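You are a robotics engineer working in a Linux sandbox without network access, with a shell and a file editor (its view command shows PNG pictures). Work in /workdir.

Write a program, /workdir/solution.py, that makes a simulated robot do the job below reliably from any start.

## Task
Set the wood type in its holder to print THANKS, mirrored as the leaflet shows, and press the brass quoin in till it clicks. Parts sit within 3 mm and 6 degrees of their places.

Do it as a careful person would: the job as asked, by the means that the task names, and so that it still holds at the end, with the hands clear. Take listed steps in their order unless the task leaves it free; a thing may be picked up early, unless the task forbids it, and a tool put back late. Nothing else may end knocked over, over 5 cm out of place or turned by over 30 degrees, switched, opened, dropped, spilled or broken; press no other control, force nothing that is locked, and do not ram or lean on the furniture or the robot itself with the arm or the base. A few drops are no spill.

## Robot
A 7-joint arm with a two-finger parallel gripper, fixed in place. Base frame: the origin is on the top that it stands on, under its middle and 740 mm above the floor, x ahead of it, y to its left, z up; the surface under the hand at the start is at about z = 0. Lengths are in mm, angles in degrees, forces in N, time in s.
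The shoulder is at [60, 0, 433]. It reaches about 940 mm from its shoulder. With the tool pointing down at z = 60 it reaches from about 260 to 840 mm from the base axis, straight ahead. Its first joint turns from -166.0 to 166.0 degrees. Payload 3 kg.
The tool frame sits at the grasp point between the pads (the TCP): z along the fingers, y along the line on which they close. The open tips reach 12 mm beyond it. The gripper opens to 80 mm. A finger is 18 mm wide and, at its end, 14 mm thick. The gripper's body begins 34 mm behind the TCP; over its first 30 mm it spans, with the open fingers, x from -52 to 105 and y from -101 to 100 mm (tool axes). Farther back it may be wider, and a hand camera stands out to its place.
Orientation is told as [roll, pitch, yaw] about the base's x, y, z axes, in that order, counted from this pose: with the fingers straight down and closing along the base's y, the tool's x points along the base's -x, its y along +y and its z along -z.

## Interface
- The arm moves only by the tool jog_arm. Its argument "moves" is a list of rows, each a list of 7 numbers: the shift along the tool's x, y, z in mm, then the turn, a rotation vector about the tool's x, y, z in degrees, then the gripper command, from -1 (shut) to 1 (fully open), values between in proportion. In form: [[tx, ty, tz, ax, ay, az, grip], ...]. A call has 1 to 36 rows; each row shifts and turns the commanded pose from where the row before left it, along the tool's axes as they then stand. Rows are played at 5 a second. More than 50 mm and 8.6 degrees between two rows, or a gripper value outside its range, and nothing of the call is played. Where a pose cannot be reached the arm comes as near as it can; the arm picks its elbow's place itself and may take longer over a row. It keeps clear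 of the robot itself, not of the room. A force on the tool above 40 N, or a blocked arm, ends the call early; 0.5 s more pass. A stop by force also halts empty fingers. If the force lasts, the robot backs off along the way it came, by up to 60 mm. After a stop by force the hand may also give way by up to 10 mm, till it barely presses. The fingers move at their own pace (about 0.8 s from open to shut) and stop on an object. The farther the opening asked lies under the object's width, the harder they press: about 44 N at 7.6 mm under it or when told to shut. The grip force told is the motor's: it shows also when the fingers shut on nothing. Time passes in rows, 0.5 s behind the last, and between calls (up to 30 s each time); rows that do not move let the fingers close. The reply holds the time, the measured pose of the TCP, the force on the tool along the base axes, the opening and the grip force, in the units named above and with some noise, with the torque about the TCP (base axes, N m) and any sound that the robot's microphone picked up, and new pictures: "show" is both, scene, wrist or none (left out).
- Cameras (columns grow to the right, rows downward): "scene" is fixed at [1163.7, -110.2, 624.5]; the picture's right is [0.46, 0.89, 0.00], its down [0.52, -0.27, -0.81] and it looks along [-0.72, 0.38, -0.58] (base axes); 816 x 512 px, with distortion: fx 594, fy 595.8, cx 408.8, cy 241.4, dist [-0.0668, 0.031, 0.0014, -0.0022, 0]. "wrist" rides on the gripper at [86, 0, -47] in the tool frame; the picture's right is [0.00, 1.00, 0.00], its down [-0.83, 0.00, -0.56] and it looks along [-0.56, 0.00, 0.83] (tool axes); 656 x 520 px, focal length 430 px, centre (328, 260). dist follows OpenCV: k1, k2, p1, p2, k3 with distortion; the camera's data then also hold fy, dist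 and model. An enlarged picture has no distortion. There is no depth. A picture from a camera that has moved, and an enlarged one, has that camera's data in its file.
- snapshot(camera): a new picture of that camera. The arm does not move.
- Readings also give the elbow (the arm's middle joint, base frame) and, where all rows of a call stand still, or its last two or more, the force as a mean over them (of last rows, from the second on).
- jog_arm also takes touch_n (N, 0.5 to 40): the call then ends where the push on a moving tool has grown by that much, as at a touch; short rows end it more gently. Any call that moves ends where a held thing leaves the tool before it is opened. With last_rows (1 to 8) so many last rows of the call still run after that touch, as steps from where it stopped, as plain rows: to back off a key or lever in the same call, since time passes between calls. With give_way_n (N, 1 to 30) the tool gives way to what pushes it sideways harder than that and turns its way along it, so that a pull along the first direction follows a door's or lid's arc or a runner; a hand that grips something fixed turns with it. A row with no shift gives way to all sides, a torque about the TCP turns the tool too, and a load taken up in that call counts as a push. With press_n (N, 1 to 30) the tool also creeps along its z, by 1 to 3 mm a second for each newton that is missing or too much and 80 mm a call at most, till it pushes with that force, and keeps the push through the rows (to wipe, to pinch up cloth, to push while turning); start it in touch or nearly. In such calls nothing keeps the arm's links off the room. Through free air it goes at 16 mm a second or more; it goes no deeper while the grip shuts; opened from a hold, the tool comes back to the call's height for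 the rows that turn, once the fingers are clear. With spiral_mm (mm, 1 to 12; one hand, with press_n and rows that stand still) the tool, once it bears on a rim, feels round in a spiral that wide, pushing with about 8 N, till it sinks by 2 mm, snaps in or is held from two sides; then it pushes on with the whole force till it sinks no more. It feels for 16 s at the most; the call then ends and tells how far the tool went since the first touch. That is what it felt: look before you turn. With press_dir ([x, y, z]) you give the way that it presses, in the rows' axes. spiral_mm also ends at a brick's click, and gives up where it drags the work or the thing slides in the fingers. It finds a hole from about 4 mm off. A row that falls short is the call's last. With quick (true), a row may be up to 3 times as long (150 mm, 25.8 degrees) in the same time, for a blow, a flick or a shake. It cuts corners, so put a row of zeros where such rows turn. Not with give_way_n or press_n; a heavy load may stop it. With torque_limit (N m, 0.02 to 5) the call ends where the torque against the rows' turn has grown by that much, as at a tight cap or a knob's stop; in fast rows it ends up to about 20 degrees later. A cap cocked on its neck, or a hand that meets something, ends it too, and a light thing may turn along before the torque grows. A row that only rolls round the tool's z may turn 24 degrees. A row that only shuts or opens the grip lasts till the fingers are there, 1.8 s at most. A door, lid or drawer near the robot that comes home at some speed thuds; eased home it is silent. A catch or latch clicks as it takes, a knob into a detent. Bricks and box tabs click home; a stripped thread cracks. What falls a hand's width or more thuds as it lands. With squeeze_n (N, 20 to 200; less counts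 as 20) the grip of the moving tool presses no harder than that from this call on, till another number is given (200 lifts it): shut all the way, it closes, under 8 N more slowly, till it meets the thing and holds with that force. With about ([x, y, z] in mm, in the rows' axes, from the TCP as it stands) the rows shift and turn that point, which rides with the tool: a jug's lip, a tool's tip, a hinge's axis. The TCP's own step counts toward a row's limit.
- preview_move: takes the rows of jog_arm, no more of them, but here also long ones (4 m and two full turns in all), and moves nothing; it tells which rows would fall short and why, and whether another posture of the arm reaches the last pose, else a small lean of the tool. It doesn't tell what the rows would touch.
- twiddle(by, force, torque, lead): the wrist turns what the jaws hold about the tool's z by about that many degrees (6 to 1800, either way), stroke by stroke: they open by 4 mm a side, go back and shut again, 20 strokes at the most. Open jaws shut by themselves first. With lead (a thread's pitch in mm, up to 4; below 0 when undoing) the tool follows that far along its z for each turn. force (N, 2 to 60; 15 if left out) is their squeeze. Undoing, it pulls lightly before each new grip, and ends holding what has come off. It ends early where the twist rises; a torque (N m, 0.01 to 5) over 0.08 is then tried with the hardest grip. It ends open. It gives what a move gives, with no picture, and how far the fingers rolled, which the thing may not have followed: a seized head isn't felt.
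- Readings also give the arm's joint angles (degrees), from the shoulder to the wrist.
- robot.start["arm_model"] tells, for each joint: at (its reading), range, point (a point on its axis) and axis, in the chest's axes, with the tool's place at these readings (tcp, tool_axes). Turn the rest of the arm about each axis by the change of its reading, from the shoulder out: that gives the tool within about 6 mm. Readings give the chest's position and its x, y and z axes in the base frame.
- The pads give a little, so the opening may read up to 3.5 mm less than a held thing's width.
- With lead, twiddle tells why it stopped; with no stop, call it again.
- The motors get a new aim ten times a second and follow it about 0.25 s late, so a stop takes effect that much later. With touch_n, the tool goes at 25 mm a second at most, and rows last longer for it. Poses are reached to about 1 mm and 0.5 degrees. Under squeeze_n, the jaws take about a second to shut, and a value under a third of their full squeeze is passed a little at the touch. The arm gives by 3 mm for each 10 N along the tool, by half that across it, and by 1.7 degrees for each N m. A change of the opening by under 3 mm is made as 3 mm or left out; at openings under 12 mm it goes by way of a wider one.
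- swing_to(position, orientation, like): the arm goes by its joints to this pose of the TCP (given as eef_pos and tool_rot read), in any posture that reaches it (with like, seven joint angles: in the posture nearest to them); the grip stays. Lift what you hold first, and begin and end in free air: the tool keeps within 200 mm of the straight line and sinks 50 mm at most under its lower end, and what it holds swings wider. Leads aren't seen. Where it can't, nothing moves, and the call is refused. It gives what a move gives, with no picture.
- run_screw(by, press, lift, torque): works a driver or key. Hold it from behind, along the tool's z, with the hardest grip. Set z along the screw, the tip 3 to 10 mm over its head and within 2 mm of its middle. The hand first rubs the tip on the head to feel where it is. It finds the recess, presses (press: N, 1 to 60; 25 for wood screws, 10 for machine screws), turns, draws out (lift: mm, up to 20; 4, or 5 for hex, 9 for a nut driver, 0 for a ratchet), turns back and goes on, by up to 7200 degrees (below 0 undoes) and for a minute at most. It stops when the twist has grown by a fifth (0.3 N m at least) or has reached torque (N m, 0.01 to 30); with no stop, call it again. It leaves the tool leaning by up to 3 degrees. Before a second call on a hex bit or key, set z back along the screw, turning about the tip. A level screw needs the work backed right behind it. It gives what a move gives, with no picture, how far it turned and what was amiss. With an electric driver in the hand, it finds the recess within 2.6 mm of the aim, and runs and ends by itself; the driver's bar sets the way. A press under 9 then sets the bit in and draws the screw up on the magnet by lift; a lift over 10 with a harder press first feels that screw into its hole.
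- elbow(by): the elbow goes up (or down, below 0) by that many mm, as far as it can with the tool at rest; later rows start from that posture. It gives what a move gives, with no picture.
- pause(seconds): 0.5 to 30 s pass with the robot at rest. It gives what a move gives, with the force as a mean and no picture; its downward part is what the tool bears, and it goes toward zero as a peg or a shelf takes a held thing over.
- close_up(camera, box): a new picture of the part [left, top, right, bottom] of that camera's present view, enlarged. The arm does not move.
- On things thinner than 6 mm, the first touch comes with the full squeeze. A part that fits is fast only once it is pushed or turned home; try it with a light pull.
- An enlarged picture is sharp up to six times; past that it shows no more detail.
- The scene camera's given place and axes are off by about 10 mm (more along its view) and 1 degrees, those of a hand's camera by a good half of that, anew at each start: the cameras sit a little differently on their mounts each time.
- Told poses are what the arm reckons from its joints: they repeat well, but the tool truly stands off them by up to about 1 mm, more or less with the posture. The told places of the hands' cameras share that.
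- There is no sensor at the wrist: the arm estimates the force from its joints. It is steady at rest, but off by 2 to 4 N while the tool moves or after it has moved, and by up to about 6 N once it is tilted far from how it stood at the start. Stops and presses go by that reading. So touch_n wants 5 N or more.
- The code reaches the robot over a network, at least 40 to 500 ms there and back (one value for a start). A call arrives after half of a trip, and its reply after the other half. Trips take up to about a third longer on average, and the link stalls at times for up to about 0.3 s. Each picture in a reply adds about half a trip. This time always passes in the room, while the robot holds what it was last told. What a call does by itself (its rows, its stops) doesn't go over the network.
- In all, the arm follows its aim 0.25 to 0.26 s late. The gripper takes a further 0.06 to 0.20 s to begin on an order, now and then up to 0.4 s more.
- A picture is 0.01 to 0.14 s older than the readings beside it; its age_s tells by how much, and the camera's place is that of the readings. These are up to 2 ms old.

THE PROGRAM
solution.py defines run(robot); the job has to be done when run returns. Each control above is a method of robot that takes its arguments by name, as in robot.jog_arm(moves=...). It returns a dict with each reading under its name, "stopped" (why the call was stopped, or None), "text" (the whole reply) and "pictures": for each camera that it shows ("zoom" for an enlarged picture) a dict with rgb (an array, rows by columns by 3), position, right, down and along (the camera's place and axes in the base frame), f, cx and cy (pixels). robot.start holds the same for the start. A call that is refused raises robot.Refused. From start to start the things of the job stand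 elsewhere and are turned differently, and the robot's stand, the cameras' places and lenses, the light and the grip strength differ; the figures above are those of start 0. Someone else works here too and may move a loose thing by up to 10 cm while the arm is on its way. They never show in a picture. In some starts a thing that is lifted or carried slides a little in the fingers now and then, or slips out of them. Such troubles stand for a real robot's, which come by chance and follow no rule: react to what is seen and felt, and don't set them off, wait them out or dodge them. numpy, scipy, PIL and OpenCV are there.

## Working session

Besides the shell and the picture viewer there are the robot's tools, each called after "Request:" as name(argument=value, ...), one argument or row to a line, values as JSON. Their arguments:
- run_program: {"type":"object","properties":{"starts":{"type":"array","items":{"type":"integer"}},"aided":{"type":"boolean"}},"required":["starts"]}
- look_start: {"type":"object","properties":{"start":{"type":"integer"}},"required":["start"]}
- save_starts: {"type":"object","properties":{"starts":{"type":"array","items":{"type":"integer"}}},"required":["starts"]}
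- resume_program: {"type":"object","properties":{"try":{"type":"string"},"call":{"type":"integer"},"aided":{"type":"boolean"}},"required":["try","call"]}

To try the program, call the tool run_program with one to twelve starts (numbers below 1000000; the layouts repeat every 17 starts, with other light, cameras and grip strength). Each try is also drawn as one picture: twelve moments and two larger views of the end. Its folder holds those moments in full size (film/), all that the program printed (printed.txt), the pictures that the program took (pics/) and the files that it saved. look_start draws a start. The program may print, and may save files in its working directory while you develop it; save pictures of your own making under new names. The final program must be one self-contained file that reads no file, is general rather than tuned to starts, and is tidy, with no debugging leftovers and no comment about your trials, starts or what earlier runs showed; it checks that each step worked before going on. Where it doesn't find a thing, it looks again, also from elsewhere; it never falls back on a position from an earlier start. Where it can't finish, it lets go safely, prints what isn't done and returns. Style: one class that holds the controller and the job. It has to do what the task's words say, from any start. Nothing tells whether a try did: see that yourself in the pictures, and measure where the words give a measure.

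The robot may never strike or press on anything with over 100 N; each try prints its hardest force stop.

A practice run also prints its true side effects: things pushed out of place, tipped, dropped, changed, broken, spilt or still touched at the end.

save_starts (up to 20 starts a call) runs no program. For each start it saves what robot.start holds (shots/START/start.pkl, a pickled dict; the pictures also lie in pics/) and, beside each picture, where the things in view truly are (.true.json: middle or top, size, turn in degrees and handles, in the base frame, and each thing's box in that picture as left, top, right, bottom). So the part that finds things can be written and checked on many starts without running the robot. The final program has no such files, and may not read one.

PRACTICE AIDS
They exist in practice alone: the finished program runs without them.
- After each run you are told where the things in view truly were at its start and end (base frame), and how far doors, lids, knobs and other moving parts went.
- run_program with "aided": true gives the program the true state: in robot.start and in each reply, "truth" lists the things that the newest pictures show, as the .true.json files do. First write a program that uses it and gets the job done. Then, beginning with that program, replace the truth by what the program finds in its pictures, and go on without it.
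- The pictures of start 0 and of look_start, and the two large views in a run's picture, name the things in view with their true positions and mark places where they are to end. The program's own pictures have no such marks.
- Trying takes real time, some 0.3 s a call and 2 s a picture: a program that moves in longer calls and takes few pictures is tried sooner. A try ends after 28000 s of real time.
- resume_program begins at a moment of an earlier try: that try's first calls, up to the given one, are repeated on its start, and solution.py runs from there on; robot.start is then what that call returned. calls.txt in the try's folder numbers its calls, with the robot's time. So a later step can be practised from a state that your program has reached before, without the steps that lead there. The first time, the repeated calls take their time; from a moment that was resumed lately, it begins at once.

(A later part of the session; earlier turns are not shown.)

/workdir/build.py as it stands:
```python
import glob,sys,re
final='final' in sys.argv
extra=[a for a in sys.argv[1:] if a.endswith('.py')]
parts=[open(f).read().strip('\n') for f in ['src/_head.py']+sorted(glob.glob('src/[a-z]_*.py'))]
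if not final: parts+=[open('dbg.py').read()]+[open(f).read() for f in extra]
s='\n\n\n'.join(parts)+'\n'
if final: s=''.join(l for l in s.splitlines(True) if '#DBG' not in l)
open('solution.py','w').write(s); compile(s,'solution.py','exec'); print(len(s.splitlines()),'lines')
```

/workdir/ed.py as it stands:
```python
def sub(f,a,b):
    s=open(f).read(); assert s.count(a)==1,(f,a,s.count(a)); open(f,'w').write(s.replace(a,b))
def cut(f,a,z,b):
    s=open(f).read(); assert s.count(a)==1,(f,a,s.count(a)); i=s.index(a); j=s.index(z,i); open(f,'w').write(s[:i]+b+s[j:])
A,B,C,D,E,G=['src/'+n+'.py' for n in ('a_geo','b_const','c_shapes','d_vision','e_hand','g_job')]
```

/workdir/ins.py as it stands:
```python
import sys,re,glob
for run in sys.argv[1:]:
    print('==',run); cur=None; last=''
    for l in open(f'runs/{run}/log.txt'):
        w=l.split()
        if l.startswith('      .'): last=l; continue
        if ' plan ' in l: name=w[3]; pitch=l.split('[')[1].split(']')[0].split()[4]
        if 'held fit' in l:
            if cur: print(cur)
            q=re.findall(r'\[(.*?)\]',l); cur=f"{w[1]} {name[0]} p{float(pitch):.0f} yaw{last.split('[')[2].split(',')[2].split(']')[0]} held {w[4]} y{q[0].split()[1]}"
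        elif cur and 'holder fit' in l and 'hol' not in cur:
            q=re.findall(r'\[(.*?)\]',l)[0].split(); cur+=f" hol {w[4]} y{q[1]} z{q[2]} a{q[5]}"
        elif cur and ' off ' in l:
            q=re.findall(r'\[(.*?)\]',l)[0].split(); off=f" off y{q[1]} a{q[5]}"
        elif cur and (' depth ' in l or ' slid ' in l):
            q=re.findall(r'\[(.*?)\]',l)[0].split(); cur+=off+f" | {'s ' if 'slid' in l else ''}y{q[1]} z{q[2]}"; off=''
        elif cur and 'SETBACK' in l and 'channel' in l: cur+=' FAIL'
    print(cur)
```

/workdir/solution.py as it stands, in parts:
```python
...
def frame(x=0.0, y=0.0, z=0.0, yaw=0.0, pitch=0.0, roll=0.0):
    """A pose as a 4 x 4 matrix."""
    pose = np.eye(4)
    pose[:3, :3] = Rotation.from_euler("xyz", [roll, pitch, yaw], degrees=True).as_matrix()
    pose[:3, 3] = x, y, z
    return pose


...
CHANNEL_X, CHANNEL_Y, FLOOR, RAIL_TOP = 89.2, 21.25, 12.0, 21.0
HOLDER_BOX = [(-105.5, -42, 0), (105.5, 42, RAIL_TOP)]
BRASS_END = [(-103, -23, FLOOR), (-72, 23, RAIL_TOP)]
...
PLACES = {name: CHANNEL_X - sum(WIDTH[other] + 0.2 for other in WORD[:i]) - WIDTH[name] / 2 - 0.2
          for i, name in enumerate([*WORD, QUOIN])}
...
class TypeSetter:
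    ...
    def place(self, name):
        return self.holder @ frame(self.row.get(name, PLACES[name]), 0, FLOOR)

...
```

Request:
run_program(
  starts=[424,321,307,422],
)

```text
start 424: the program ran to its end; ended at 339 s after 236 calls; force stops 0; side effects: none; picture: runs/029_start424/film.png
truly, at the start (base frame, mm): iron type holder middle [564.0, 268.0, 11.0], turned -87.0 degrees; letter t block middle [275.0, 221.0, 18.0], turned -17.0 degrees; letter h block middle [696.0, 280.0, 18.0], turned -8.0 degrees; letter a block middle [309.0, 299.0, 18.0], turned -28.0 degrees; letter n block middle [241.0, 330.0, 18.0], turned -18.0 degrees; letter k block middle [717.0, 364.0, 18.0], turned -15.0 degrees; letter s block middle [790.0, 263.0, 18.0], turned -13.0 degrees; brass quoin middle [748.0, 301.0, 17.0], turned -10.0 degrees
truly, at the end (base frame, mm): iron type holder middle [564.0, 268.0, 11.0], turned -87.0 degrees; letter t block middle [568.0, 191.0, 24.0], turned -87.0 degrees; letter h block middle [567.0, 217.0, 24.0], turned -87.0 degrees; letter a block middle [565.0, 245.0, 24.0], turned -87.0 degrees; letter n block middle [563.0, 274.0, 24.0], turned -87.0 degrees; letter k block middle [563.0, 301.0, 24.0], turned -87.0 degrees; letter s block middle [561.0, 327.0, 24.0], turned -88.0 degrees; brass quoin middle [560.0, 349.0, 23.0], turned -87.0 degrees; quoin tray middle [751.0, 313.0, 8.0], turned -10.0 degrees; wood type leaflet middle [503.0, 554.0, 133.0], turned -1.0 degrees; letter y block middle [798.0, 351.0, 18.0], turned -7.0 degrees; wood type tray middle [260.0, 274.0, 8.0], turned -22.0 degrees; letter e block middle [208.0, 252.0, 18.0], turned -25.0 degrees
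THANKS is set and the quoin has clicked.

start 321: the program ran to its end; ended at 363 s after 239 calls; force stops 0; side effects: none; picture: runs/029_start321/film.png
truly, at the start (base frame, mm): iron type holder middle [540.0, -176.0, 11.0], turned -126.0 degrees; letter t block middle [344.0, -73.0, 18.0], turned -13.0 degrees; letter h block middle [628.0, -339.0, 18.0], turned -36.0 degrees; letter a block middle [372.0, 7.0, 18.0], turned -24.0 degrees; letter n block middle [302.0, 33.0, 18.0], turned -14.0 degrees; letter k block middle [686.0, -274.0, 18.0], turned -43.0 degrees; letter s block middle [703.0, -398.0, 18.0], turned -41.0 degrees; brass quoin middle [684.0, -345.0, 17.0], turned -38.0 degrees; wood type tray middle [325.0, -22.0, 8.0], turned -18.0 degrees; letter e block middle [274.0, -47.0, 18.0], turned -21.0 degrees; wood type leaflet middle [708.0, 43.0, 133.0], turned -53.0 degrees; quoin tray middle [691.0, -336.0, 8.0], turned -38.0 degrees; letter y block middle [751.0, -324.0, 18.0], turned -35.0 degrees
truly, at the end (base frame, mm): iron type holder middle [539.0, -176.0, 11.0], turned -126.0 degrees; letter t block middle [494.0, -238.0, 24.0], turned -126.0 degrees; letter h block middle [510.0, -217.0, 24.0], turned 54.0 degrees; letter a block middle [526.0, -194.0, 24.0], turned -126.0 degrees; letter n block middle [543.0, -171.0, 24.0], turned 54.0 degrees; letter k block middle [559.0, -149.0, 24.0], turned -126.0 degrees; letter s block middle [575.0, -128.0, 24.0], turned -126.0 degrees; brass quoin middle [587.0, -111.0, 23.0], turned -127.0 degrees; wood type leaflet middle [708.0, 43.0, 133.0], turned -53.0 degrees; quoin tray middle [691.0, -336.0, 8.0], turned -38.0 degrees; letter y block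 middle [751.0, -324.0, 18.0], turned -35.0 degrees; wood type tray middle [325.0, -22.0, 8.0], turned -18.0 degrees; letter e block middle [274.0, -47.0, 18.0], turned -21.0 degrees
THANKS is set and the quoin has clicked.

start 307: the program ran to its end; ended at 347 s after 240 calls; force stops 0; side effects: none; picture: runs/029_start307/film.png
truly, at the start (base frame, mm): iron type holder middle [509.0, -169.0, 11.0], turned -102.0 degrees; letter t block middle [331.0, -75.0, 18.0], turned -13.0 degrees; letter h block middle [623.0, -407.0, 18.0], turned -31.0 degrees; letter a block middle [360.0, 5.0, 18.0], turned -24.0 degrees; letter n block middle [290.0, 31.0, 18.0], turned -14.0 degrees; letter k block middle [676.0, -337.0, 18.0], turned -38.0 degrees; letter s block middle [703.0, -459.0, 18.0], turned -36.0 degrees; brass quoin middle [680.0, -408.0, 17.0], turned -33.0 degrees; wood type leaflet middle [698.0, -15.0, 133.0], turned -40.0 degrees; wood type tray middle [312.0, -23.0, 8.0], turned -18.0 degrees; letter e block middle [262.0, -49.0, 18.0], turned -21.0 degrees; quoin tray middle [686.0, -398.0, 8.0], turned -33.0 degrees
truly, at the end (base frame, mm): iron type holder middle [509.0, -169.0, 11.0], turned -102.0 degrees; letter t block middle [494.0, -244.0, 24.0], turned -102.0 degrees; letter h block middle [499.0, -218.0, 24.0], turned -102.0 degrees; letter a block middle [505.0, -190.0, 24.0], turned -102.0 degrees; letter n block middle [511.0, -162.0, 24.0], turned -102.0 degrees; letter k block middle [516.0, -135.0, 24.0], turned -102.0 degrees; letter s block middle [522.0, -110.0, 24.0], turned -102.0 degrees; brass quoin middle [526.0, -89.0, 23.0], turned -102.0 degrees; wood type leaflet middle [698.0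, -15.0, 133.0], turned -40.0 degrees; wood type tray middle [312.0, -23.0, 8.0], turned -18.0 degrees; letter e block middle [262.0, -49.0, 18.0], turned -21.0 degrees; quoin tray middle [686.0, -398.0, 8.0], turned -33.0 degrees; letter y block middle [745.0, -381.0, 18.0], turned -30.0 degrees
THANKS is set and the quoin has clicked.

start 422: the program ran to its end; ended at 407 s after 268 calls; force stops 0; side effects: none; picture: runs/029_start422/film.png
truly, at the start (base frame, mm): iron type holder middle [515.0, 220.0, 11.0], turned -9.0 degrees; letter t block middle [656.0, 422.0, 18.0], turned -104.0 degrees; letter h block middle [331.0, 109.0, 18.0], turned -124.0 degrees; letter a block middle [736.0, 393.0, 18.0], turned -115.0 degrees; letter n block middle [762.0, 462.0, 18.0], turned -105.0 degrees; letter k block middle [397.0, 53.0, 18.0], turned -131.0 degrees; letter s block middle [274.0, 32.0, 18.0], turned -129.0 degrees; brass quoin middle [327.0, 53.0, 17.0], turned -126.0 degrees; wood type leaflet middle [709.0, 33.0, 133.0], turned -137.0 degrees; quoin tray middle [336.0, 46.0, 8.0], turned -126.0 degrees; letter y block middle [350.0, -14.0, 18.0], turned -123.0 degrees
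truly, at the end (base frame, mm): iron type holder middle [516.0, 220.0, 11.0], turned -9.0 degrees; letter t block middle [591.0, 209.0, 24.0], turned -9.0 degrees; letter h block middle [566.0, 213.0, 24.0], turned 171.0 degrees; letter a block middle [538.0, 217.0, 24.0], turned -9.0 degrees; letter n block middle [509.0, 222.0, 24.0], turned -9.0 degrees; letter k block middle [482.0, 226.0, 24.0], turned -9.0 degrees; letter s block middle [457.0, 230.0, 24.0], turned 171.0 degrees; brass quoin middle [435.0, 233.0, 23.0], turned 171.0 degrees; wood type leaflet middle [709.0, 33.0, 133.0], turned -137.0 degrees; wood type tray middle [708.0, 440.0, 8.0], turned -109.0 degrees; quoin tray middle [336.0, 46.0, 8.0], turned -126.0 degrees; letter e block middle [683.0, 491.0, 18.0], turned -112.0 degrees; letter y block middle [350.0, -14.0, 18.0], turned -123.0 degrees
Setback: the T is not where it was.
THANKS is set and the quoin has clicked.
```

```bash
cd /workdir; python3 ins.py 029_start424 029_start321 029_start307 029_start422 | cut -d' ' -f1-3,13- | cut -c1-150; grep -h 'first touch' runs/029*/log.txt | grep -o "first touch.*\]}"
```

```text
== 029_start424
p11 T p0 a0.0 off y0.1 a0.1 | y0.1 z6.8 | y-0.2 z6.1 | y-0.9 z-0.7 | s y-0.3 z-0.2
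p14 H p0 a0.0 off y-0.5 a-0.1 | y-0.1 z7.2 | y-0.5 z6.2 | y-1.2 z-0.7 | s y-0.4 z-0.0
p17 A p0 a0.1 off y-0.1 a0.0 | y-0.0 z0.8 | s y-0.1 z1.5
p20 N p0 a0.2 off y-0.3 a0.2 | y-0.2 z0.8 | s y-0.1 z2.2
p23 K p0 a0.1 off y0.0 a0.2 | y-0.1 z6.7 | y-0.2 z-0.4 | s y0.2 z-0.3 | s y-0.0 z-0.3
p26 S p8 a0.1 off y-0.0 a-0.0 | y-0.2 z7.3 | y-0.4 z0.2 | s y-0.2 z0.9
p29 q p0 a-0.0 off y0.5 a-0.0 | y-0.4 z0.9
== 029_start321
p11 T p0 a-0.0 off y-0.0 a0.1 | y-0.0 z1.2 | s y-0.1 z1.8
p14 H p0 a0.1 off y-0.2 a0.1 | y0.1 z7.2 | y-0.2 z6.5 | y-0.8 z0.0 | s y-0.8 z0.2
p17 A p0 a-0.1 off y0.1 a-0.1 | y-0.0 z1.4 | s y0.0 z1.8
p20 N p8 a0.2 off y0.1 a0.1 | y0.5 z6.2 | y0.5 z5.8 | y-0.6 z-1.0 | s y-0.2 z-0.8
p23 K p0 a-0.0 off y-0.4 a-0.1 | y-0.0 z0.7 | s y-0.5 z1.5
p26 S p0 a0.0 off y-0.4 a0.0 | y-0.2 z1.5 | s y-0.1 z2.4
p29 q p0 a-0.0 off y-0.4 a-0.2 | y-0.1 z2.5
== 029_start307
p11 T p0 a-0.0 off y-0.2 a-0.1 | y-0.0 z7.2 | y-0.3 z0.5 | s y-0.3 z0.6
p14 H p0 a0.0 off y-0.3 a0.1 | y0.0 z7.0 | y-0.3 z2.1 | s y-0.4 z3.2
p17 A p0 a0.0 off y0.3 a0.1 | y0.7 z8.3 | y0.2 z7.7 | y-1.0 z0.8 | s y-0.7 z0.7
p20 N p15 a0.0 off y0.1 a0.1 | y0.5 z7.0 | y0.1 z6.5 | y-0.8 z-0.3 | s y-0.5 z0.0
p23 K p0 a0.1 off y0.2 a0.1 | y0.1 z6.4 | y-0.1 z-0.5 | s y-0.2 z-0.3 | s y-0.6 z-0.2
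p26 S p8 a0.1 off y-0.0 a-0.1 | y0.8 z7.7 | y0.4 z7.2 | y-0.6 z0.4 | s y-0.1 z0.2
p29 q p0 a0.1 off y0.2 a-0.1 | y-0.5 z1.2
== 029_start422
p14 T p-8 a-0.1 off y0.3 a0.1 | y-0.0 z7.6 | y-0.1 z0.9 | s y0.0 z1.3
p17 H p0 a-0.0 off y-0.3 a-0.2 | y1.1 z8.2 | y0.2 z0.2 | s y-0.2 z0.4
p20 A p-8 a0.1 off y0.4 a0.0 | y-0.1 z6.3 | y-0.2 z0.1 | s y-0.2 z-0.0
p26 N p0 a0.0 off y-0.3 a0.3 | y-0.4 z0.9 | s y0.0 z1.1
p29 K p0 a0.1 off y0.2 a0.2 | y-0.4 z1.9 | s y-0.4 z1.7
p32 S p22 a-0.0 off y-0.2 a0.3 | y-0.4 z0.4 | s y-0.2 z0.5
p35 q p0 a-0.0 off y-0.2 a-0.2 | y-0.2 z0.9
first touch': [-0.6, 1.2, -6.8]}
first touch': [-0.5, 0.9, -6.5]}
first touch': [-0.9, 0.3, -6.9]}
first touch': [-1.0, -1.0, 0.2]}
first touch': [-0.5, 0.4, -6.6]}
first touch': [-0.2, -0.3, -6.6]}
first touch': [-0.4, -1.1, -6.9]}
```

View /workdir/runs/029_start422/film.png

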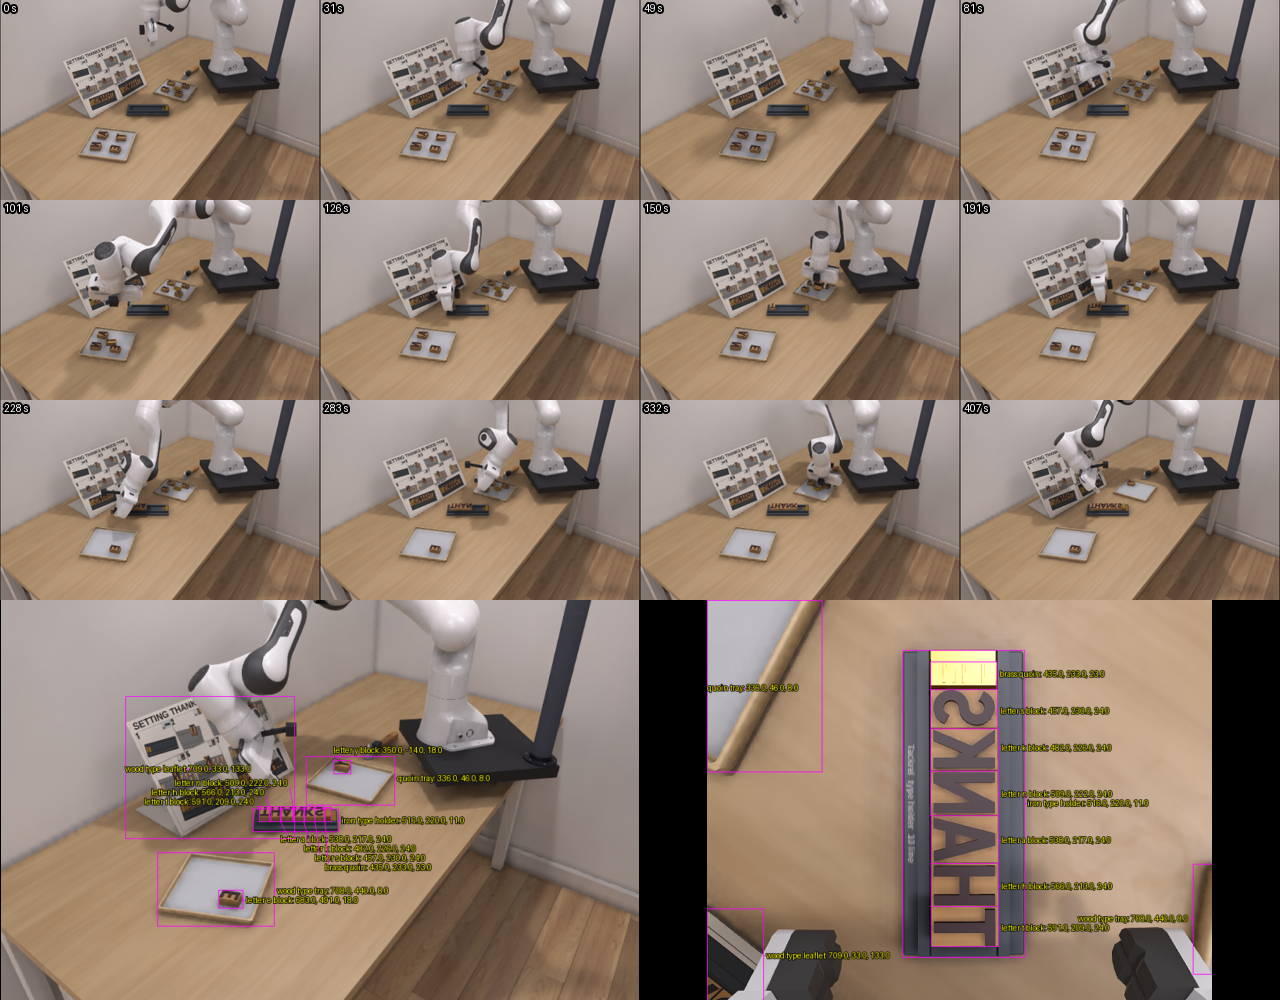

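```bash
cd /workdir; cat > t.py <<'EOF'
import glob,re,numpy as np
ok=[];bad=[];slid=[];per={}
for d in sorted(glob.glob('runs/02[3-9]_start*')):
    first=False
    for l in open(d+'/log.txt'):
        if l.startswith('      .'): continue
        w=l.split()
        if w[2]=='plan': name=w[3]
        if w[2]=='off': first=True; o=[float(x) for x in re.findall(r'\[(.*?)\]',l)[0].split()]
        if w[2]=='depth' and first:
            q=[float(x) for x in re.findall(r'\[(.*?)\]',l)[0].split()]; first=False
            (ok if q[2]<4 else bad).append((q[1],q[5],q[3],o[1],o[5])); per.setdefault(name,[]).append(q[2]<4)
        if w[2]=='slid':
            q=[float(x) for x in re.findall(r'\[(.*?)\]',l)[0].split()]
            if q[2]<4: slid.append((q[1],q[5]))
ok,bad,slid=map(np.array,(ok,bad,slid))
print(len(ok),ok.mean(0).round(2),ok.std(0).round(2)); print(len(bad),bad.mean(0).round(2),bad.std(0).round(2)); print(slid.mean(0),slid.std(0))
print({k:(len(v),round(np.mean(v),2)) for k,v in per.items()})
for y in np.arange(-1,1.1,.2): print(round(y,1),(abs(ok[:,0]-y-.05)<.1).sum(),(abs(bad[:,0]-y-.05)<.1).sum())
EOF
python3 t.py; sed -n '/^def holder_shape/,/^def [a-z_]*pattern/p' src/c_shapes.py
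```

```text
162 [-0.05  0.01 -0.03 -0.02 -0.  ] [0.33 0.18 0.15 0.3  0.18]
102 [ 0.16 -0.02  0.02 -0.   -0.  ] [0.36 0.17 0.17 0.25 0.18]
[-0.14840183  0.02420091] [0.37469586 0.16471555]
{'quoin': (36, np.float64(0.94)), 'T': (39, np.float64(0.56)), 'H': (35, np.float64(0.66)), 'A': (37, np.float64(0.54)), 'N': (38, np.float64(0.66)), 'K': (37, np.float64(0.54)), 'S': (42, np.float64(0.43))}
-1.0 0 1
-0.8 3 1
-0.6 15 1
-0.4 31 7
-0.2 34 19
-0.0 33 21
0.2 28 24
0.4 10 14
0.6 7 8
0.8 1 4
1.0 0 2
def holder_shape(row, weight=0.0):
    """The holder with the parts in it; row maps their names to their places along x.

    x runs from the brass end to the iron end, y towards the letters' heads. weight tells how
    much the letters' edges count.
    """
    def ring(grow):
        return rectangle(-CHANNEL_X - grow, CHANNEL_X + grow, -CHANNEL_Y - grow, CHANNEL_Y + grow)

    x, y, wall = 101.2, 30.25, RAIL_TOP - 1.5
    base = rectangle(-105.2, 105.2, -41.7, 41.7)
    samples = (outline(base, FLOOR - 1.0, WARMER, -1, 0.4, 5)
               + outline(base, 1.0, WARMER, 1, 0.15, 5)
               + outline(rectangle(-x, x, -y, y), RAIL_TOP, ANY, 0, 1, 4)
               + outline(rectangle(-x, x, -y, y), FLOOR, ANY, 1, 0.5, 5)
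               + outline(ring(1.5), RAIL_TOP, ANY, 0, 0.5, 5)
               + outline(ring(0), wall, BRIGHTER, -1, 1, 4)
               + outline(ring(0), wall, ANY, 1, 0.5, 4)
               + outline(ring(0), FLOOR, DARKER, -1, 0.7, 4)
               + outline(rectangle(-88.1, -73.9, -19.1, 19.1), FLOOR + 0.1, OFF_BRASS))
    for s in (-1, 1):
        samples += line((-x, s * 21.3, RAIL_TOP), (-90.7, s * 21.3, RAIL_TOP),
                        (0, s, 0), OFF_BRASS)
    solids = []
    for grow, top in ((0.0, wall), (1.5, RAIL_TOP)):
        for s in (-1, 1):
            solids.append([(-x, s * (CHANNEL_Y + grow), 0), (x, s * y, top)])
            solids.append([(s * (CHANNEL_X + grow), -CHANNEL_Y, 0), (s * x, CHANNEL_Y, top)])
    for name, at in row.items():
        half = WIDTH[name] / 2
        solids.append([(at - half, -LENGTH / 2, FLOOR), (at + half, LENGTH / 2, FLOOR + SHOULDER)])
    return make_shape(samples, row, FLOOR, np.sort(solids, axis=1), weight)


# ---------------------------------------------------------------- colour patterns
def inside(polygons, points):
    """Which points lie inside the outlines (and not in a hole)."""
    counts = [sum(cv2.pointPolygonTest(np.float32(p), (float(x), float(y)), False) >= 0
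                  for p in polygons) for x, y in points[:, :2]]
    return np.array(counts) % 2 == 1


def grid(half_x, half_y, pitch, z=0.0):
    xs, ys = (np.linspace(-h, h, round(2 * h / pitch) + 1) for h in (half_x, half_y))
    return np.array([(x, y, z) for x in xs for y in ys])


def make_pattern(points, looks, gains, cell, turn):
```

```bash
cd /workdir; cat > t.py <<'EOF'
import glob,re,numpy as np
per={};byyaw={}
for d in sorted(glob.glob('runs/02[5-9]_start*')):
    first=False; ys=[]
    for l in open(d+'/log.txt'):
        if l.startswith('      .'): last=l; continue
        w=l.split()
        if w[2]=='row' and float(w[4])>.8:
            q=[float(x) for x in re.findall(r'\[(.*?)\]',l)[0].split()]; per.setdefault(w[3],[]).append(q[1])
        if w[2]=='holder' and w[3]!='fit': hy=float(l.split('y')[-1].strip('>\n'))
        if w[2]=='off': first=True
        if w[2]=='depth' and first:
            q=[float(x) for x in re.findall(r'\[(.*?)\]',l)[0].split()]; first=False
            yaw=float(last.split('[')[2].split(',')[2].split(']')[0])
            byyaw.setdefault(abs((yaw-hy+180)%360-180)>90,[]).append((q[1],q[2]<4))
print({k:(len(v),float(np.mean(v).round(2)),float(np.std(v).round(2))) for k,v in per.items()})
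for k,v in byyaw.items():
    v=np.array(v); print('hand turned',k,len(v))
    for lo,hi in ((-2,-.55),(-.55,-.25),(-.25,.05),(.05,.35),(.35,2)):
        m=(v[:,0]>lo)&(v[:,0]<hi); print('  ',lo,hi,m.sum(),v[m,1].mean().round(2))
EOF
python3 t.py
```

```text
{'T': (477, -0.01, 0.16), 'H': (420, 0.06, 0.15), 'A': (373, 0.1, 0.13), 'N': (288, 0.06, 0.13), 'K': (234, 0.02, 0.13), 'S': (188, 0.04, 0.12)}
hand turned True 169
   -2 -0.55 0 nan
   -0.55 -0.25 31 0.81
   -0.25 0.05 48 0.56
   0.05 0.35 58 0.55
   0.35 2 32 0.41
hand turned False 93
   -2 -0.55 9 0.78
   -0.55 -0.25 19 0.89
   -0.25 0.05 36 0.69
   0.05 0.35 16 0.62
   0.35 2 13 0.31/workdir/t.py:20: RuntimeWarning: Mean of empty slice.
  m=(v[:,0]>lo)&(v[:,0]<hi); print('  ',lo,hi,m.sum(),v[m,1].mean().round(2))
numpy/_core/_methods.py:144: RuntimeWarning: invalid value encountered in scalar divide
  ret = ret.dtype.type(ret / rcount)
```

```bash
cd /workdir; cat > x.py <<'EOF'
from ed import *
sub(G,'''frame(self.row.get(name, PLACES[name]), 0, FLOOR)''','''frame(self.row.get(name, PLACES[name]), ENTRY_Y, FLOOR)''')
sub(B,'''HOLDER_BOX = ''','''ENTRY_Y = -0.35     # a part enters the channel most easily a little towards the letters' feet
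HOLDER_BOX = ''')
EOF
python3 x.py; python3 build.py final; awk 'length>100' solution.py; grep -n -i 'dbg\|trace(\|keep(\|show(\|open(\|pickle\|start [0-9]' solution.py; python3 -m pyflakes solution.py 2>&1 | head; sed -n '/^# -* shapes\|^def make_shape/,/^# -* the hand/p' solution.py | head -5; cat src/c_shapes.py
```

```text
1432 lines
642:        if all(abs(fit.pose[:3, :3].T @ other.pose[:3, :3]).trace() < 2.97 for other in best):
python3.13: No module named pyflakes
def make_shape(samples, row, z=0.0, solids=(), weight=1.0):
    """An edge model: the samples, and the raised letters of the blocks that stand on level z.

    row maps the blocks' names to their places along x. Letters and solids hide edges.
    """
# ---------------------------------------------------------------- edge models
# How brightness and warmth (red over blue) change on crossing an edge outwards.
ANY, BRIGHTER, DARKER = (0.0, 0.0), (1.0, 0.0), (-1.0, 0.0)
WARMER, COLDER, OFF_INK, OFF_BRASS = (0.5, 0.85), (0.0, -1.0), (0.7, 0.7), (-0.5, -0.85)


def line(a, b, out, change, fronts=(), weight=1.0, pitch=2.0):
    """Edge samples from a to b; they count where the camera lies along all of fronts."""
    a, b = np.array(a, float), np.array(b, float)
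    fronts = np.r_[np.ravel(fronts), np.zeros(6)][:6]
    count = round(norm(b - a) / pitch)
    return [np.r_[a + (b - a) * (i + 1) / (count + 1), (b - a) / norm(b - a), out, fronts,
                  change, weight] for i in range(count)]


def outline(polygon, z, change, side=0, weight=1.0, pitch=2.0):
    """Edge samples round a level, counter-clockwise polygon.

    side is 1 for the sides that face the camera, -1 for the others and 0 for all.
    """
    samples = []
    for a, b in zip(polygon, np.roll(polygon, -1, axis=0)):
        a, b = np.r_[a, z], np.r_[b, z]
        out = np.cross(b - a, (0, 0, 1)) / norm(b - a)
        samples += line(a, b, out, change, [side * out], weight, pitch)
    return samples


def make_shape(samples, row, z=0.0, solids=(), weight=1.0):
    """An edge model: the samples, and the raised letters of the blocks that stand on level z.

    row maps the blocks' names to their places along x. Letters and solids hide edges.
    """
    samples, ink = list(samples), np.zeros((256, 1024), np.uint8)
    for name, x in row.items():
        polygons = [np.add(polygon, (x, 0)) for polygon in GLYPHS.get(name, ())]
        cv2.fillPoly(ink, [np.int32(16 * ink_cells(polygon)) for polygon in polygons], 1, shift=4)
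        for polygon in polygons:
            samples += [np.r_[s[:12], 0, 0, 1, s[15:]]
                        for s in outline(polygon, z + TYPE_HIGH, OFF_INK, -1, weight)
                        + outline(polygon, z + SHOULDER, OFF_INK, 1, weight)]
    data = np.array(samples)
    return SimpleNamespace(points=data[:, 0:3], tangent=data[:, 3:6], out=data[:, 6:9],
                           fronts=data[:, 9:15].reshape(-1, 2, 3), change=data[:, 15:17],
                           weight=data[:, 17], solids=np.array(solids, float), ink=ink,
                           ink_levels=z + np.linspace(SHOULDER, TYPE_HIGH, 5))


def ink_cells(points):
    return np.clip(4 * points + (512, 128), 0, (1023, 255))


def part_box(name):
    """The box round a block or the quoin, standing on z = 0 with its length along y."""
    x, y = WIDTH[name] / 2, LENGTH / 2
    return [(-x, -y, 0.0), (x, y, QUOIN_HIGH if name == QUOIN else TYPE_HIGH)]


def upward(pose):
    """The axis of a pose that points most nearly up."""
    return tuple(np.sign(pose[2, :3]) * (np.arange(3) == abs(pose[2, :3]).argmax()))


@functools.lru_cache
def part_shape(name, up=(0, 0, 1)):
    """A block or the quoin; the face towards up is the brightest."""
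    half = np.array([WIDTH[name], LENGTH]) / 2
    layers = QUOIN_LAYERS if name == QUOIN else [
        (0.0, *(half - BEVEL)), (BEVEL, *half), (SHOULDER - BEVEL, *half),
        (SHOULDER, *(half - BEVEL))]
    rim = OFF_BRASS if name == QUOIN else COLDER
    rings = np.array([[(*p, z) for p in rectangle(-x, x, -y, y)] for z, x, y in layers])
    sides = np.cross(np.roll(rings, -1, axis=1)[:-1] - rings[:-1], rings[1:] - rings[:-1])
    sides /= norm(sides, axis=2, keepdims=True)
    faces = np.concatenate([[[(0, 0, -1)] * 4], sides, [[(0, 0, 1)] * 4]])
    edges = [(rings[k, i - 1], rings[k, i], faces[k, i - 1], faces[k + 1, i - 1])
             for k in range(len(rings)) for i in range(4)]
    edges += [(rings[k, i], rings[k + 1, i], sides[k, i - 1], sides[k, i])
              for k in range(len(sides)) for i in range(4)]
    samples = []
    for a, b, one, other in edges:
        samples += line(a, b, one + other, rim, [one, -other])
        samples += line(a, b, one + other, rim, [-one, other])
        if (one @ up < 0.5) != (other @ up < 0.5):
            change = BRIGHTER if one @ up < 0.5 else DARKER
            samples += line(a, b, other - one, change, [one, other])
        elif one @ other < 0.3:
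            samples += line(a, b, other - one, ANY, [one, other], 0.3)
    return make_shape(samples, {name: 0.0})


def holder_shape(row, weight=0.0):
    """The holder with the parts in it; row maps their names to their places along x.

    x runs from the brass end to the iron end, y towards the letters' heads. weight tells how
    much the letters' edges count.
    """
    def ring(grow):
        return rectangle(-CHANNEL_X - grow, CHANNEL_X + grow, -CHANNEL_Y - grow, CHANNEL_Y + grow)

    x, y, wall = 101.2, 30.25, RAIL_TOP - 1.5
    base = rectangle(-105.2, 105.2, -41.7, 41.7)
    samples = (outline(base, FLOOR - 1.0, WARMER, -1, 0.4, 5)
               + outline(base, 1.0, WARMER, 1, 0.15, 5)
               + outline(rectangle(-x, x, -y, y), RAIL_TOP, ANY, 0, 1, 4)
               + outline(rectangle(-x, x, -y, y), FLOOR, ANY, 1, 0.5, 5)
               + outline(ring(1.5), RAIL_TOP, ANY, 0, 0.5, 5)
               + outline(ring(0), wall, BRIGHTER, -1, 1, 4)
               + outline(ring(0), wall, ANY, 1, 0.5, 4)
               + outline(ring(0), FLOOR, DARKER, -1, 0.7, 4)
               + outline(rectangle(-88.1, -73.9, -19.1, 19.1), FLOOR + 0.1, OFF_BRASS))
    for s in (-1, 1):
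        samples += line((-x, s * 21.3, RAIL_TOP), (-90.7, s * 21.3, RAIL_TOP),
                        (0, s, 0), OFF_BRASS)
    solids = []
    for grow, top in ((0.0, wall), (1.5, RAIL_TOP)):
        for s in (-1, 1):
            solids.append([(-x, s * (CHANNEL_Y + grow), 0), (x, s * y, top)])
            solids.append([(s * (CHANNEL_X + grow), -CHANNEL_Y, 0), (s * x, CHANNEL_Y, top)])
    for name, at in row.items():
        half = WIDTH[name] / 2
        solids.append([(at - half, -LENGTH / 2, FLOOR), (at + half, LENGTH / 2, FLOOR + SHOULDER)])
    return make_shape(samples, row, FLOOR, np.sort(solids, axis=1), weight)


# ---------------------------------------------------------------- colour patterns
def inside(polygons, points):
    """Which points lie inside the outlines (and not in a hole)."""
    counts = [sum(cv2.pointPolygonTest(np.float32(p), (float(x), float(y)), False) >= 0
                  for p in polygons) for x, y in points[:, :2]]
    return np.array(counts) % 2 == 1


def grid(half_x, half_y, pitch, z=0.0):
    xs, ys = (np.linspace(-h, h, round(2 * h / pitch) + 1) for h in (half_x, half_y))
    return np.array([(x, y, z) for x in xs for y in ys])


def make_pattern(points, looks, gains, cell, turn):
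    """looks maps a name to its tones at the points and to the points that count.

    The tones are brightness, warmth and yellowness; cell and turn are the search's steps.
    """
    weights = np.array([use / use.sum() for _, use in looks.values()], np.float32)
    tones = np.array([tone * gains for tone, _ in looks.values()], np.float32)
    tones -= (tones * weights[..., None]).sum(axis=1, keepdims=True)
    return SimpleNamespace(points=points, names=list(looks), weights=weights, tones=tones,
                           gains=np.float32(gains), cell=cell, turn=turn,
                           spread=((tones ** 2).sum(axis=2) * weights).sum(axis=1))


def letter_pattern():
    points = grid(13.75, 19.5, 2.6, TYPE_HIGH - 1.5)
    jitter = grid(1.0, 1.0, 1.0)
    looks = {}
    for name, polygons in GLYPHS.items():
        ink = np.mean([inside(polygons, points + j) for j in jitter], axis=0)
        looks[name] = ink[:, None] * (-0.9, -0.55, 0), abs(points[:, 0]) < WIDTH[name] / 2 - 0.5
    return make_pattern(points, looks, (1, 1, 0), 1.0, 8)


def quoin_pattern():
    points = grid(18.0, 30.0, 3.0, 17.0)
    brass = inside([rectangle(-8, 8, -21, 21)], points)
    clear = ~inside([rectangle(-11, 11, -23, 23)], points)
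    return make_pattern(points, {QUOIN: (brass[:, None] * (0, 1.0, 0.55), brass | clear)},
                        (0, 0.3, 1), 1.0, 8)


def lump_pattern(tone):
    """Something of a part's size, lying or on end, whose tone stands out from the ground."""
    points = grid(24.0, 32.0, 4.0, 14.0)
    looks = {}
    for name, half in (("lying", 19), ("on end", 11)):
        lump = inside([rectangle(-9, 9, -half, half)], points)
        clear = ~inside([rectangle(-17, 17, -half - 6, half + 6)], points)
        looks[name] = lump[:, None] * tone, lump | clear
    return make_pattern(points, looks, np.sign(tone), 1.5, 15)


def tray_pattern():
    """The edge of the grey lining, all round."""
    points = np.array([sample[:3] for grow in (-8, -2, 2, 8) for sample in outline(
        rectangle(-82 - grow, 82 + grow, -92 - grow, 92 + grow), 0.0, ANY, pitch=14)])
    lining = inside([rectangle(-82, 82, -92, 92)], points)
    return make_pattern(points, {"tray": (lining[:, None] * (0, -0.4, 0), np.ones(len(points)))},
                        (0, 1, 0), 1.5, 4)


def holder_pattern():
    points = grid(120.0, 56.0, 8.0, 15.0)
    tones = inside([rectangle(-105, 105, -42, 42)], points)[:, None] * (-0.7, -0.65, 0)
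    tones[inside([rectangle(-101, -74, -21, 21)], points)] = 0.1, 0.7, 0.5
    letters = inside([rectangle(-70, 90, -18, 18)], points)
    return make_pattern(points, {"holder": (tones, ~letters)}, (1, 1, 1), 2.5, 5)


def leaflet_pattern():
    """The two dark pictures at the foot of the leaflet, from the middle of its lower edge."""
    sheet = grid(204.0, 42.0, 12.0) + (0, 48, 0)
    tones = np.zeros((len(sheet), 3))
    for tone, polygons in (
            ((-1.15, -0.25, 0), [rectangle(14, 189, 13, 82),
                                 [(-175, 91), (-185, 35), (-28, 15), (-19, 72)]]),
            ((-0.8, 0.5, 0), [rectangle(18, 174, 30, 65),
                              [(-177, 82), (-180, 53), (-36, 36), (-33, 69)]])):
        tones[inside(polygons, sheet)] = tone
    return make_pattern(apply(frame(roll=LEAFLET_LEAN), sheet),
                        {"leaflet": (tones, np.ones(len(sheet)))}, (1, 1, 0), 4.0, 4)
```

```bash
cd /workdir; sed -n '1,184p;241,310p' src/d_vision.py
```

```text
# ---------------------------------------------------------------- pictures
def make_view(picture, mount=np.eye(4)):
    """A pinhole view with brightness and warmth images; mount corrects the camera's told pose."""
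    rgb, f = picture["rgb"], picture["f"]
    lens = np.array([[f, 0, picture["cx"] - 0.5],
                     [0, picture.get("fy", f), picture["cy"] - 0.5], [0, 0, 1]])
    if picture.get("dist") is not None:
        rgb = cv2.undistort(rgb, lens, np.array(picture["dist"], float))
    axes = np.column_stack([picture["right"], picture["down"], picture["along"]])
    told = frame(*picture["position"])
    told[:3, :3] = Rotation.from_matrix(axes).as_matrix()
    soft = cv2.GaussianBlur(rgb.astype(np.float32), (0, 0), 0.7) + 12.0
    red, green, blue = np.log(soft).transpose(2, 0, 1)
    tones = np.dstack([np.log(soft.mean(axis=2)), red - blue, green - blue - 1.4 * (red - green)])
    return SimpleNamespace(rgb=soft, tones=tones, lens=lens, told=told, pose=told @ mount,
                           free=np.ones(rgb.shape[:2], np.uint8))


def project(view, points):
    rays = apply(inv(view.pose), points) @ view.lens.T
    return rays[..., :2] / np.maximum(rays[..., 2:], 1.0)


def covered(view, boxes, margin=3):
    """A copy of the view in which the given (pose, box) pairs are masked out."""
    free = view.free.copy()
    for pose, box in boxes:
        points = apply(pose, corners(np.linspace(*box, 8)))
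        points = points[apply(inv(view.pose), points)[:, 2] > 15]
        if len(points):
            hull = cv2.convexHull(project(view, points).round().astype(np.int32))
            cv2.fillConvexPoly(free, hull, 0)
            cv2.polylines(free, [hull], True, 0, 2 * margin)
    return SimpleNamespace(**{**vars(view), "free": free})


def without_brass(view):
    yellowness = cv2.GaussianBlur(view.tones[..., 2], (0, 0), 1.0)
    brass = cv2.dilate(np.uint8(yellowness > np.median(yellowness) + 0.25), np.ones((3, 3)))
    return SimpleNamespace(**{**vars(view), "free": view.free * (1 - brass)})


def is_free(view, pixels):
    height, width = view.free.shape
    u, v = np.clip(pixels, 0, (width - 1, height - 1)).astype(int).T
    return (view.free[v, u] > 0) & (u > 3) & (v > 3) & (u < width - 4) & (v < height - 4)


def top_down(view, centre, half, cell, z):
    """The tones and the mask of a level square, at 2 * half + 1 cells a side."""
    ticks = np.arange(-half, half + 1) * cell
    x, y = np.meshgrid(centre[0] + ticks, centre[1] + ticks)
    pixels = project(view, np.dstack([x, y, np.full_like(x, z)])).astype(np.float32)
    tones = cv2.remap(view.tones, pixels, None, cv2.INTER_LINEAR, borderMode=cv2.BORDER_REPLICATE)
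    free = cv2.remap(view.free, pixels, None, cv2.INTER_NEAREST) > 0
    return tones, free


def bare_spots(view, centre, radius, room):
    """Points within radius of centre round which there is only plain ground for room mm."""
    cell = 4
    half = (radius + room) // cell
    tones, free = top_down(view, centre, half, cell, 0.0)
    disc = cv2.getStructuringElement(cv2.MORPH_ELLIPSE, (2 * (room // cell) + 1,) * 2)
    warmth = cv2.GaussianBlur(tones[..., 1], (0, 0), 1.0)
    plain = cv2.morphologyEx(warmth, cv2.MORPH_GRADIENT, disc) < 0.25
    rows, columns = np.nonzero(plain & (cv2.erode(free.astype(np.uint8), disc) > 0))
    spots = []
    for offset in sorted((np.column_stack([columns, rows]) - half) * cell, key=norm):
        if norm(offset) < radius and all(norm(offset - spot) > 40 for spot in spots):
            spots.append(offset)
    return [np.r_[centre[:2] + spot, 0.0] for spot in spots]


def search(view, pattern, centre, radius, z=0.0, least=0.5):
    """Find a pattern on the level z within radius of centre; the hits come best first."""
    cell, size = pattern.cell, norm(pattern.points[:, :2], axis=1).max()
    inner = int(radius / cell) + 3
    half = inner + int(size / cell) + 5
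    side, window = 2 * half + 1, (int(1.4 * size / cell),) * 2
    heights, level = np.unique(pattern.points[:, 2].round(1), return_inverse=True)
    maps = []
    for height in heights:
        tones, free = top_down(view, centre, half, cell, z + height)
        seen = np.dstack([tones * pattern.gains, np.ones_like(free)]) * free[..., None]
        around = cv2.blur(seen, window)
        tones = np.where(free[..., None], seen, around / (around[..., 3:] + 1e-4))[..., :3]
        maps.append(np.dstack([cv2.GaussianBlur(tones, (0, 0), 1.0), free]))
    maps = np.array(maps, np.float32)
    flat = maps.reshape(-1, 4)
    marks = (pattern.tones * pattern.weights[..., None]).reshape(len(pattern.names), -1)

    def rate(cells, yaw):
        offsets = (apply(frame(yaw=yaw), pattern.points)[:, :2] / cell).round().astype(int)
        got = flat.take(cells[:, None] + (offsets @ (1, side) + level * side * side), axis=0)
        tones = np.ascontiguousarray(got[..., :3])
        means = got.transpose(0, 2, 1) @ pattern.weights.T
        spread = (np.einsum("mnc,mnc->mn", tones, tones) @ pattern.weights.T
                  - (means[:, :3] ** 2).sum(axis=1))
        spread = np.maximum(spread, 0.3 * pattern.spread)
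        match = tones.reshape(len(cells), -1) @ marks.T / np.sqrt(spread * pattern.spread)
        return match * (means[:, 3] > 0.7)

    middle = maps[len(maps) // 2]
    lively = (cv2.blur(middle ** 2, window) - cv2.blur(middle, window) ** 2)[..., :3].sum(axis=2)
    x, y = np.meshgrid(*[np.arange(-(inner // 3) * 3, inner + 1, 3)] * 2)
    cells = ((y + half) * side + x + half)[np.hypot(x, y) <= inner]
    cells = cells[lively.ravel()[cells] > 0.12 * pattern.spread.min()]
    if not len(cells):
        return []
    yaws = np.arange(0, 360, pattern.turn)
    scores = np.array([np.concatenate([rate(part, yaw) for part in
                                       np.array_split(cells, len(cells) // 1000 + 1)])
                       for yaw in yaws])
    best = scores.max(axis=(0, 2))
    spots = np.column_stack([cells % side, cells // side])
    near = (grid(2, 2, 1)[:, :2] @ (1, side)).astype(int)
    hits = []
    while best.max() > least - 0.15 and len(hits) < 30:
        spot = best.argmax()
        close = norm(spots - spots[spot], axis=1) * cell < 0.75 * size
        options = []
        for k, name in enumerate(pattern.names):
            local = scores[:, close, k]
            turn, at = np.unravel_index(local.argmax(), local.shape)
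            for yaw in yaws[turn] + pattern.turn * np.linspace(-0.75, 0.75, 7):
                fine = rate(cells[close][at] + near, yaw)[:, k]
                options.append((fine.max(), name, cells[close][at] + near[fine.argmax()], yaw))
        score, name, at, yaw = max(options)
        best[close] = 0
        scores[:, close] = 0
        hits.append(SimpleNamespace(name=name, score=score, pose=frame(
            centre[0] + (at % side - half) * cell, centre[1] + (at // side - half) * cell, z, yaw)))
    return sorted((hit for hit in hits if hit.score >= least), key=lambda hit: -hit.score)


def probe_view(view, shape, pose, reach):
    """Edge strength across each visible edge sample, and how the sample moves with the pose."""
    rays = apply(inv(pose), view.pose[:3, 3]) - shape.points
    keep = ((rays[:, None] * shape.fronts).sum(axis=2) >= 0).all(axis=1)
    for low, high in shape.solids:
        cuts = (np.array([low + 0.15, high - 0.15])[:, None] - shape.points) / (rays + 1e-9)
        enter, leave = cuts.min(axis=0).max(axis=1), cuts.max(axis=0).min(axis=1)
        keep &= (enter > leave) | (leave < 0.002)
    beside = shape.points + 0.6 * shape.out / norm(shape.out, axis=1, keepdims=True)
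    for level in shape.ink_levels:
        passing = beside + rays * (level - beside[:, 2:]) / np.maximum(rays[:, 2:], 1e-3)
        column, row = ink_cells(passing[:, :2]).round().astype(int).T
        keep &= shape.ink[row, column] == 0
    keep &= is_free(view, project(view, apply(pose, shape.points)))
    if keep.sum() < 12:
        return None
    points = shape.points[keep]
    pixels = project(view, apply(pose, points))

    def shift(step):
        return project(view, apply(pose, points + 0.1 * step[keep])) - pixels

    along = shift(shape.tangent)
    along /= norm(along, axis=1, keepdims=True) + 1e-9
    across = along[:, ::-1] * (1, -1)
    across *= np.where((across * shift(shape.out)).sum(axis=1, keepdims=True) < 0, -1, 1)
    offsets = np.arange(-reach - 0.5, reach + 0.75, 0.5)
    spots = pixels[:, None] + offsets[:, None] * across[:, None]

    def slopes(image):
        profile = np.mean([cv2.remap(image, np.float32(spots + k * along[:, None]), None,
                                     cv2.INTER_LINEAR, borderMode=cv2.BORDER_REPLICATE)
                           for k in (-1, 0, 1)], axis=0)
        return profile[:, 2:] - profile[:, :-2]

    slope, change = slopes(view.tones)[..., :2], shape.change[keep][:, None]
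    strength = np.where(change.any(axis=2), (slope * change).sum(axis=2), norm(slope, axis=2))
    moves = np.stack([((project(view, apply(pose @ nudge(0.01 * unit), points)) - pixels)
                       * across).sum(axis=1) * 100 for unit in np.eye(6)], axis=1)
    return dict(points=points, pixels=pixels, across=across, moves=moves, weight=shape.weight[keep],
                strength=np.maximum(strength, 0), steepness=norm(slopes(view.rgb), axis=2))


def probe(views, shape, pose, reach):
    """The edge samples of several views together, or None where too few are visible."""
    parts = list(filter(None, (probe_view(view, shape, pose, reach) for view in views)))
    return SimpleNamespace(**{key: np.concatenate([part[key] for part in parts])
                              for key in parts[0]}) if parts else None

def fit_level(views, name, guess, shift, turn):
    """Fit a part that lies flat on the face that the guess has down, within shift and turn."""
    up = upward(guess)
    slant = np.degrees(np.cross(guess[2, :3], up))
    level = guess @ BODY @ nudge([0, 0, 0, *-slant]) @ inv(BODY)
    return fit_edges(views, part_shape(name, up), level, np.r_[[shift] * 3, turn * np.abs(up)],
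                     np.r_[5 - 2 * np.abs(up), 0.3 + 8 * np.abs(up)])


def fit_part(views, name, guess, shift, turn):
    """The same for a part that may also lean on something."""
    best = fit_level(views, name, guess, shift, turn)
    if best.support < 0.7:
        up, top = upward(guess), frame(*(guess @ BODY)[:3, 3] + (0, 0, 10))
        pivots = [top @ frame(yaw=side) for side in range(0, 360, 45)]
        leanings = [lifted(pivot @ frame(pitch=lean) @ inv(pivot) @ best.pose, lean / 5)
                    for pivot in pivots for lean in (12, 26) if best.support > 0.1]
        fits = [fit_edges(views, part_shape(name, up), pose,
                          np.r_[[shift] * 3, turn * np.abs(up)], (5, 5, 5, 8, 8, 8))
                for pose in [guess, *leanings]]
        leaning = max(fits, key=lambda fit: fit.support)
        if leaning.support > max(best.support + 0.1, 0.5):
            return leaning
    return best


def fit_lump(view, name, point, heights):
    """The best fits of a part that lies on any of its faces, in line with a point."""
    ray = point - view.pose[:3, 3]
    middles = [point + ray * (height - point[2]) / ray[2] for height in heights]
    fits = [fit_level([view], name, frame(*middle, yaw) @ turn @ inv(BODY), 8, 10)
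            for turn in (frame(), frame(roll=180), frame(pitch=90), frame(roll=90))
            for yaw in range(0, 180, 20) for middle in middles]
    best = []
    for fit in sorted(fits, key=lambda fit: -fit.support):
        if all(abs(fit.pose[:3, :3].T @ other.pose[:3, :3]).trace() < 2.97 for other in best):
            best.append(fit)
    return best[:4]


def fit_tipped(views, name, guesses):
    """Settle by views from two sides which guess is right, and where the part's face is."""
    fits = []
    for guess in guesses:
        body = fit_part(views, name, guess, 10, 8).pose @ BODY
        for turn in (frame(), frame(yaw=180), frame(pitch=180), frame(roll=180)):
            pose = body @ turn @ inv(BODY)
            fits.append(fit_edges(views, part_shape(name, upward(pose)), pose,
                                  (3, 3, 3, 0, 0, 0), (3, 3, 3, 1, 1, 1)))
    for o in sorted(fits, key=lambda fit: -fit.count * (fit.support - 0.4))[:5]: dbg("    option", o.count * (o.support - 0.4), o.support, o.pose @ BODY, np.array(upward(o.pose)), np.degrees(np.arccos(abs(o.pose[2, :3]).max()))) #DBG
    return max(fits, key=lambda fit: fit.count * (fit.support - 0.4))


def solve_mount(fits):
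    """The hand camera's offset from its told pose, from fits of one standing thing."""
    def misses(x):
        thing, out = frame(x[6], x[7], 0, x[8]), []
        for fit, play in zip(fits, x[9:].reshape(-1, 6)):
            view = SimpleNamespace(lens=fit.views[0].lens,
                                   pose=fit.views[0].told @ nudge(x[:6] + play))
            gap = project(view, apply(thing, fit.points)) - fit.pixels
            out += [(gap * fit.across).sum(axis=1) * np.sqrt(fit.weight), play / ARM_PLAY]
        return np.concatenate(out + [x[:6] / MOUNT_PLAY])

    last = fits[-1].pose
    start = np.r_[np.zeros(6), last[:2, 3], heading(last), np.zeros(6 * len(fits))]
    x = least_squares(misses, start).x
    strain = abs(x[9:].reshape(-1, 6) / ARM_PLAY).max()
    return nudge(x[:6]), frame(x[6], x[7], 0, x[8]), strain
```

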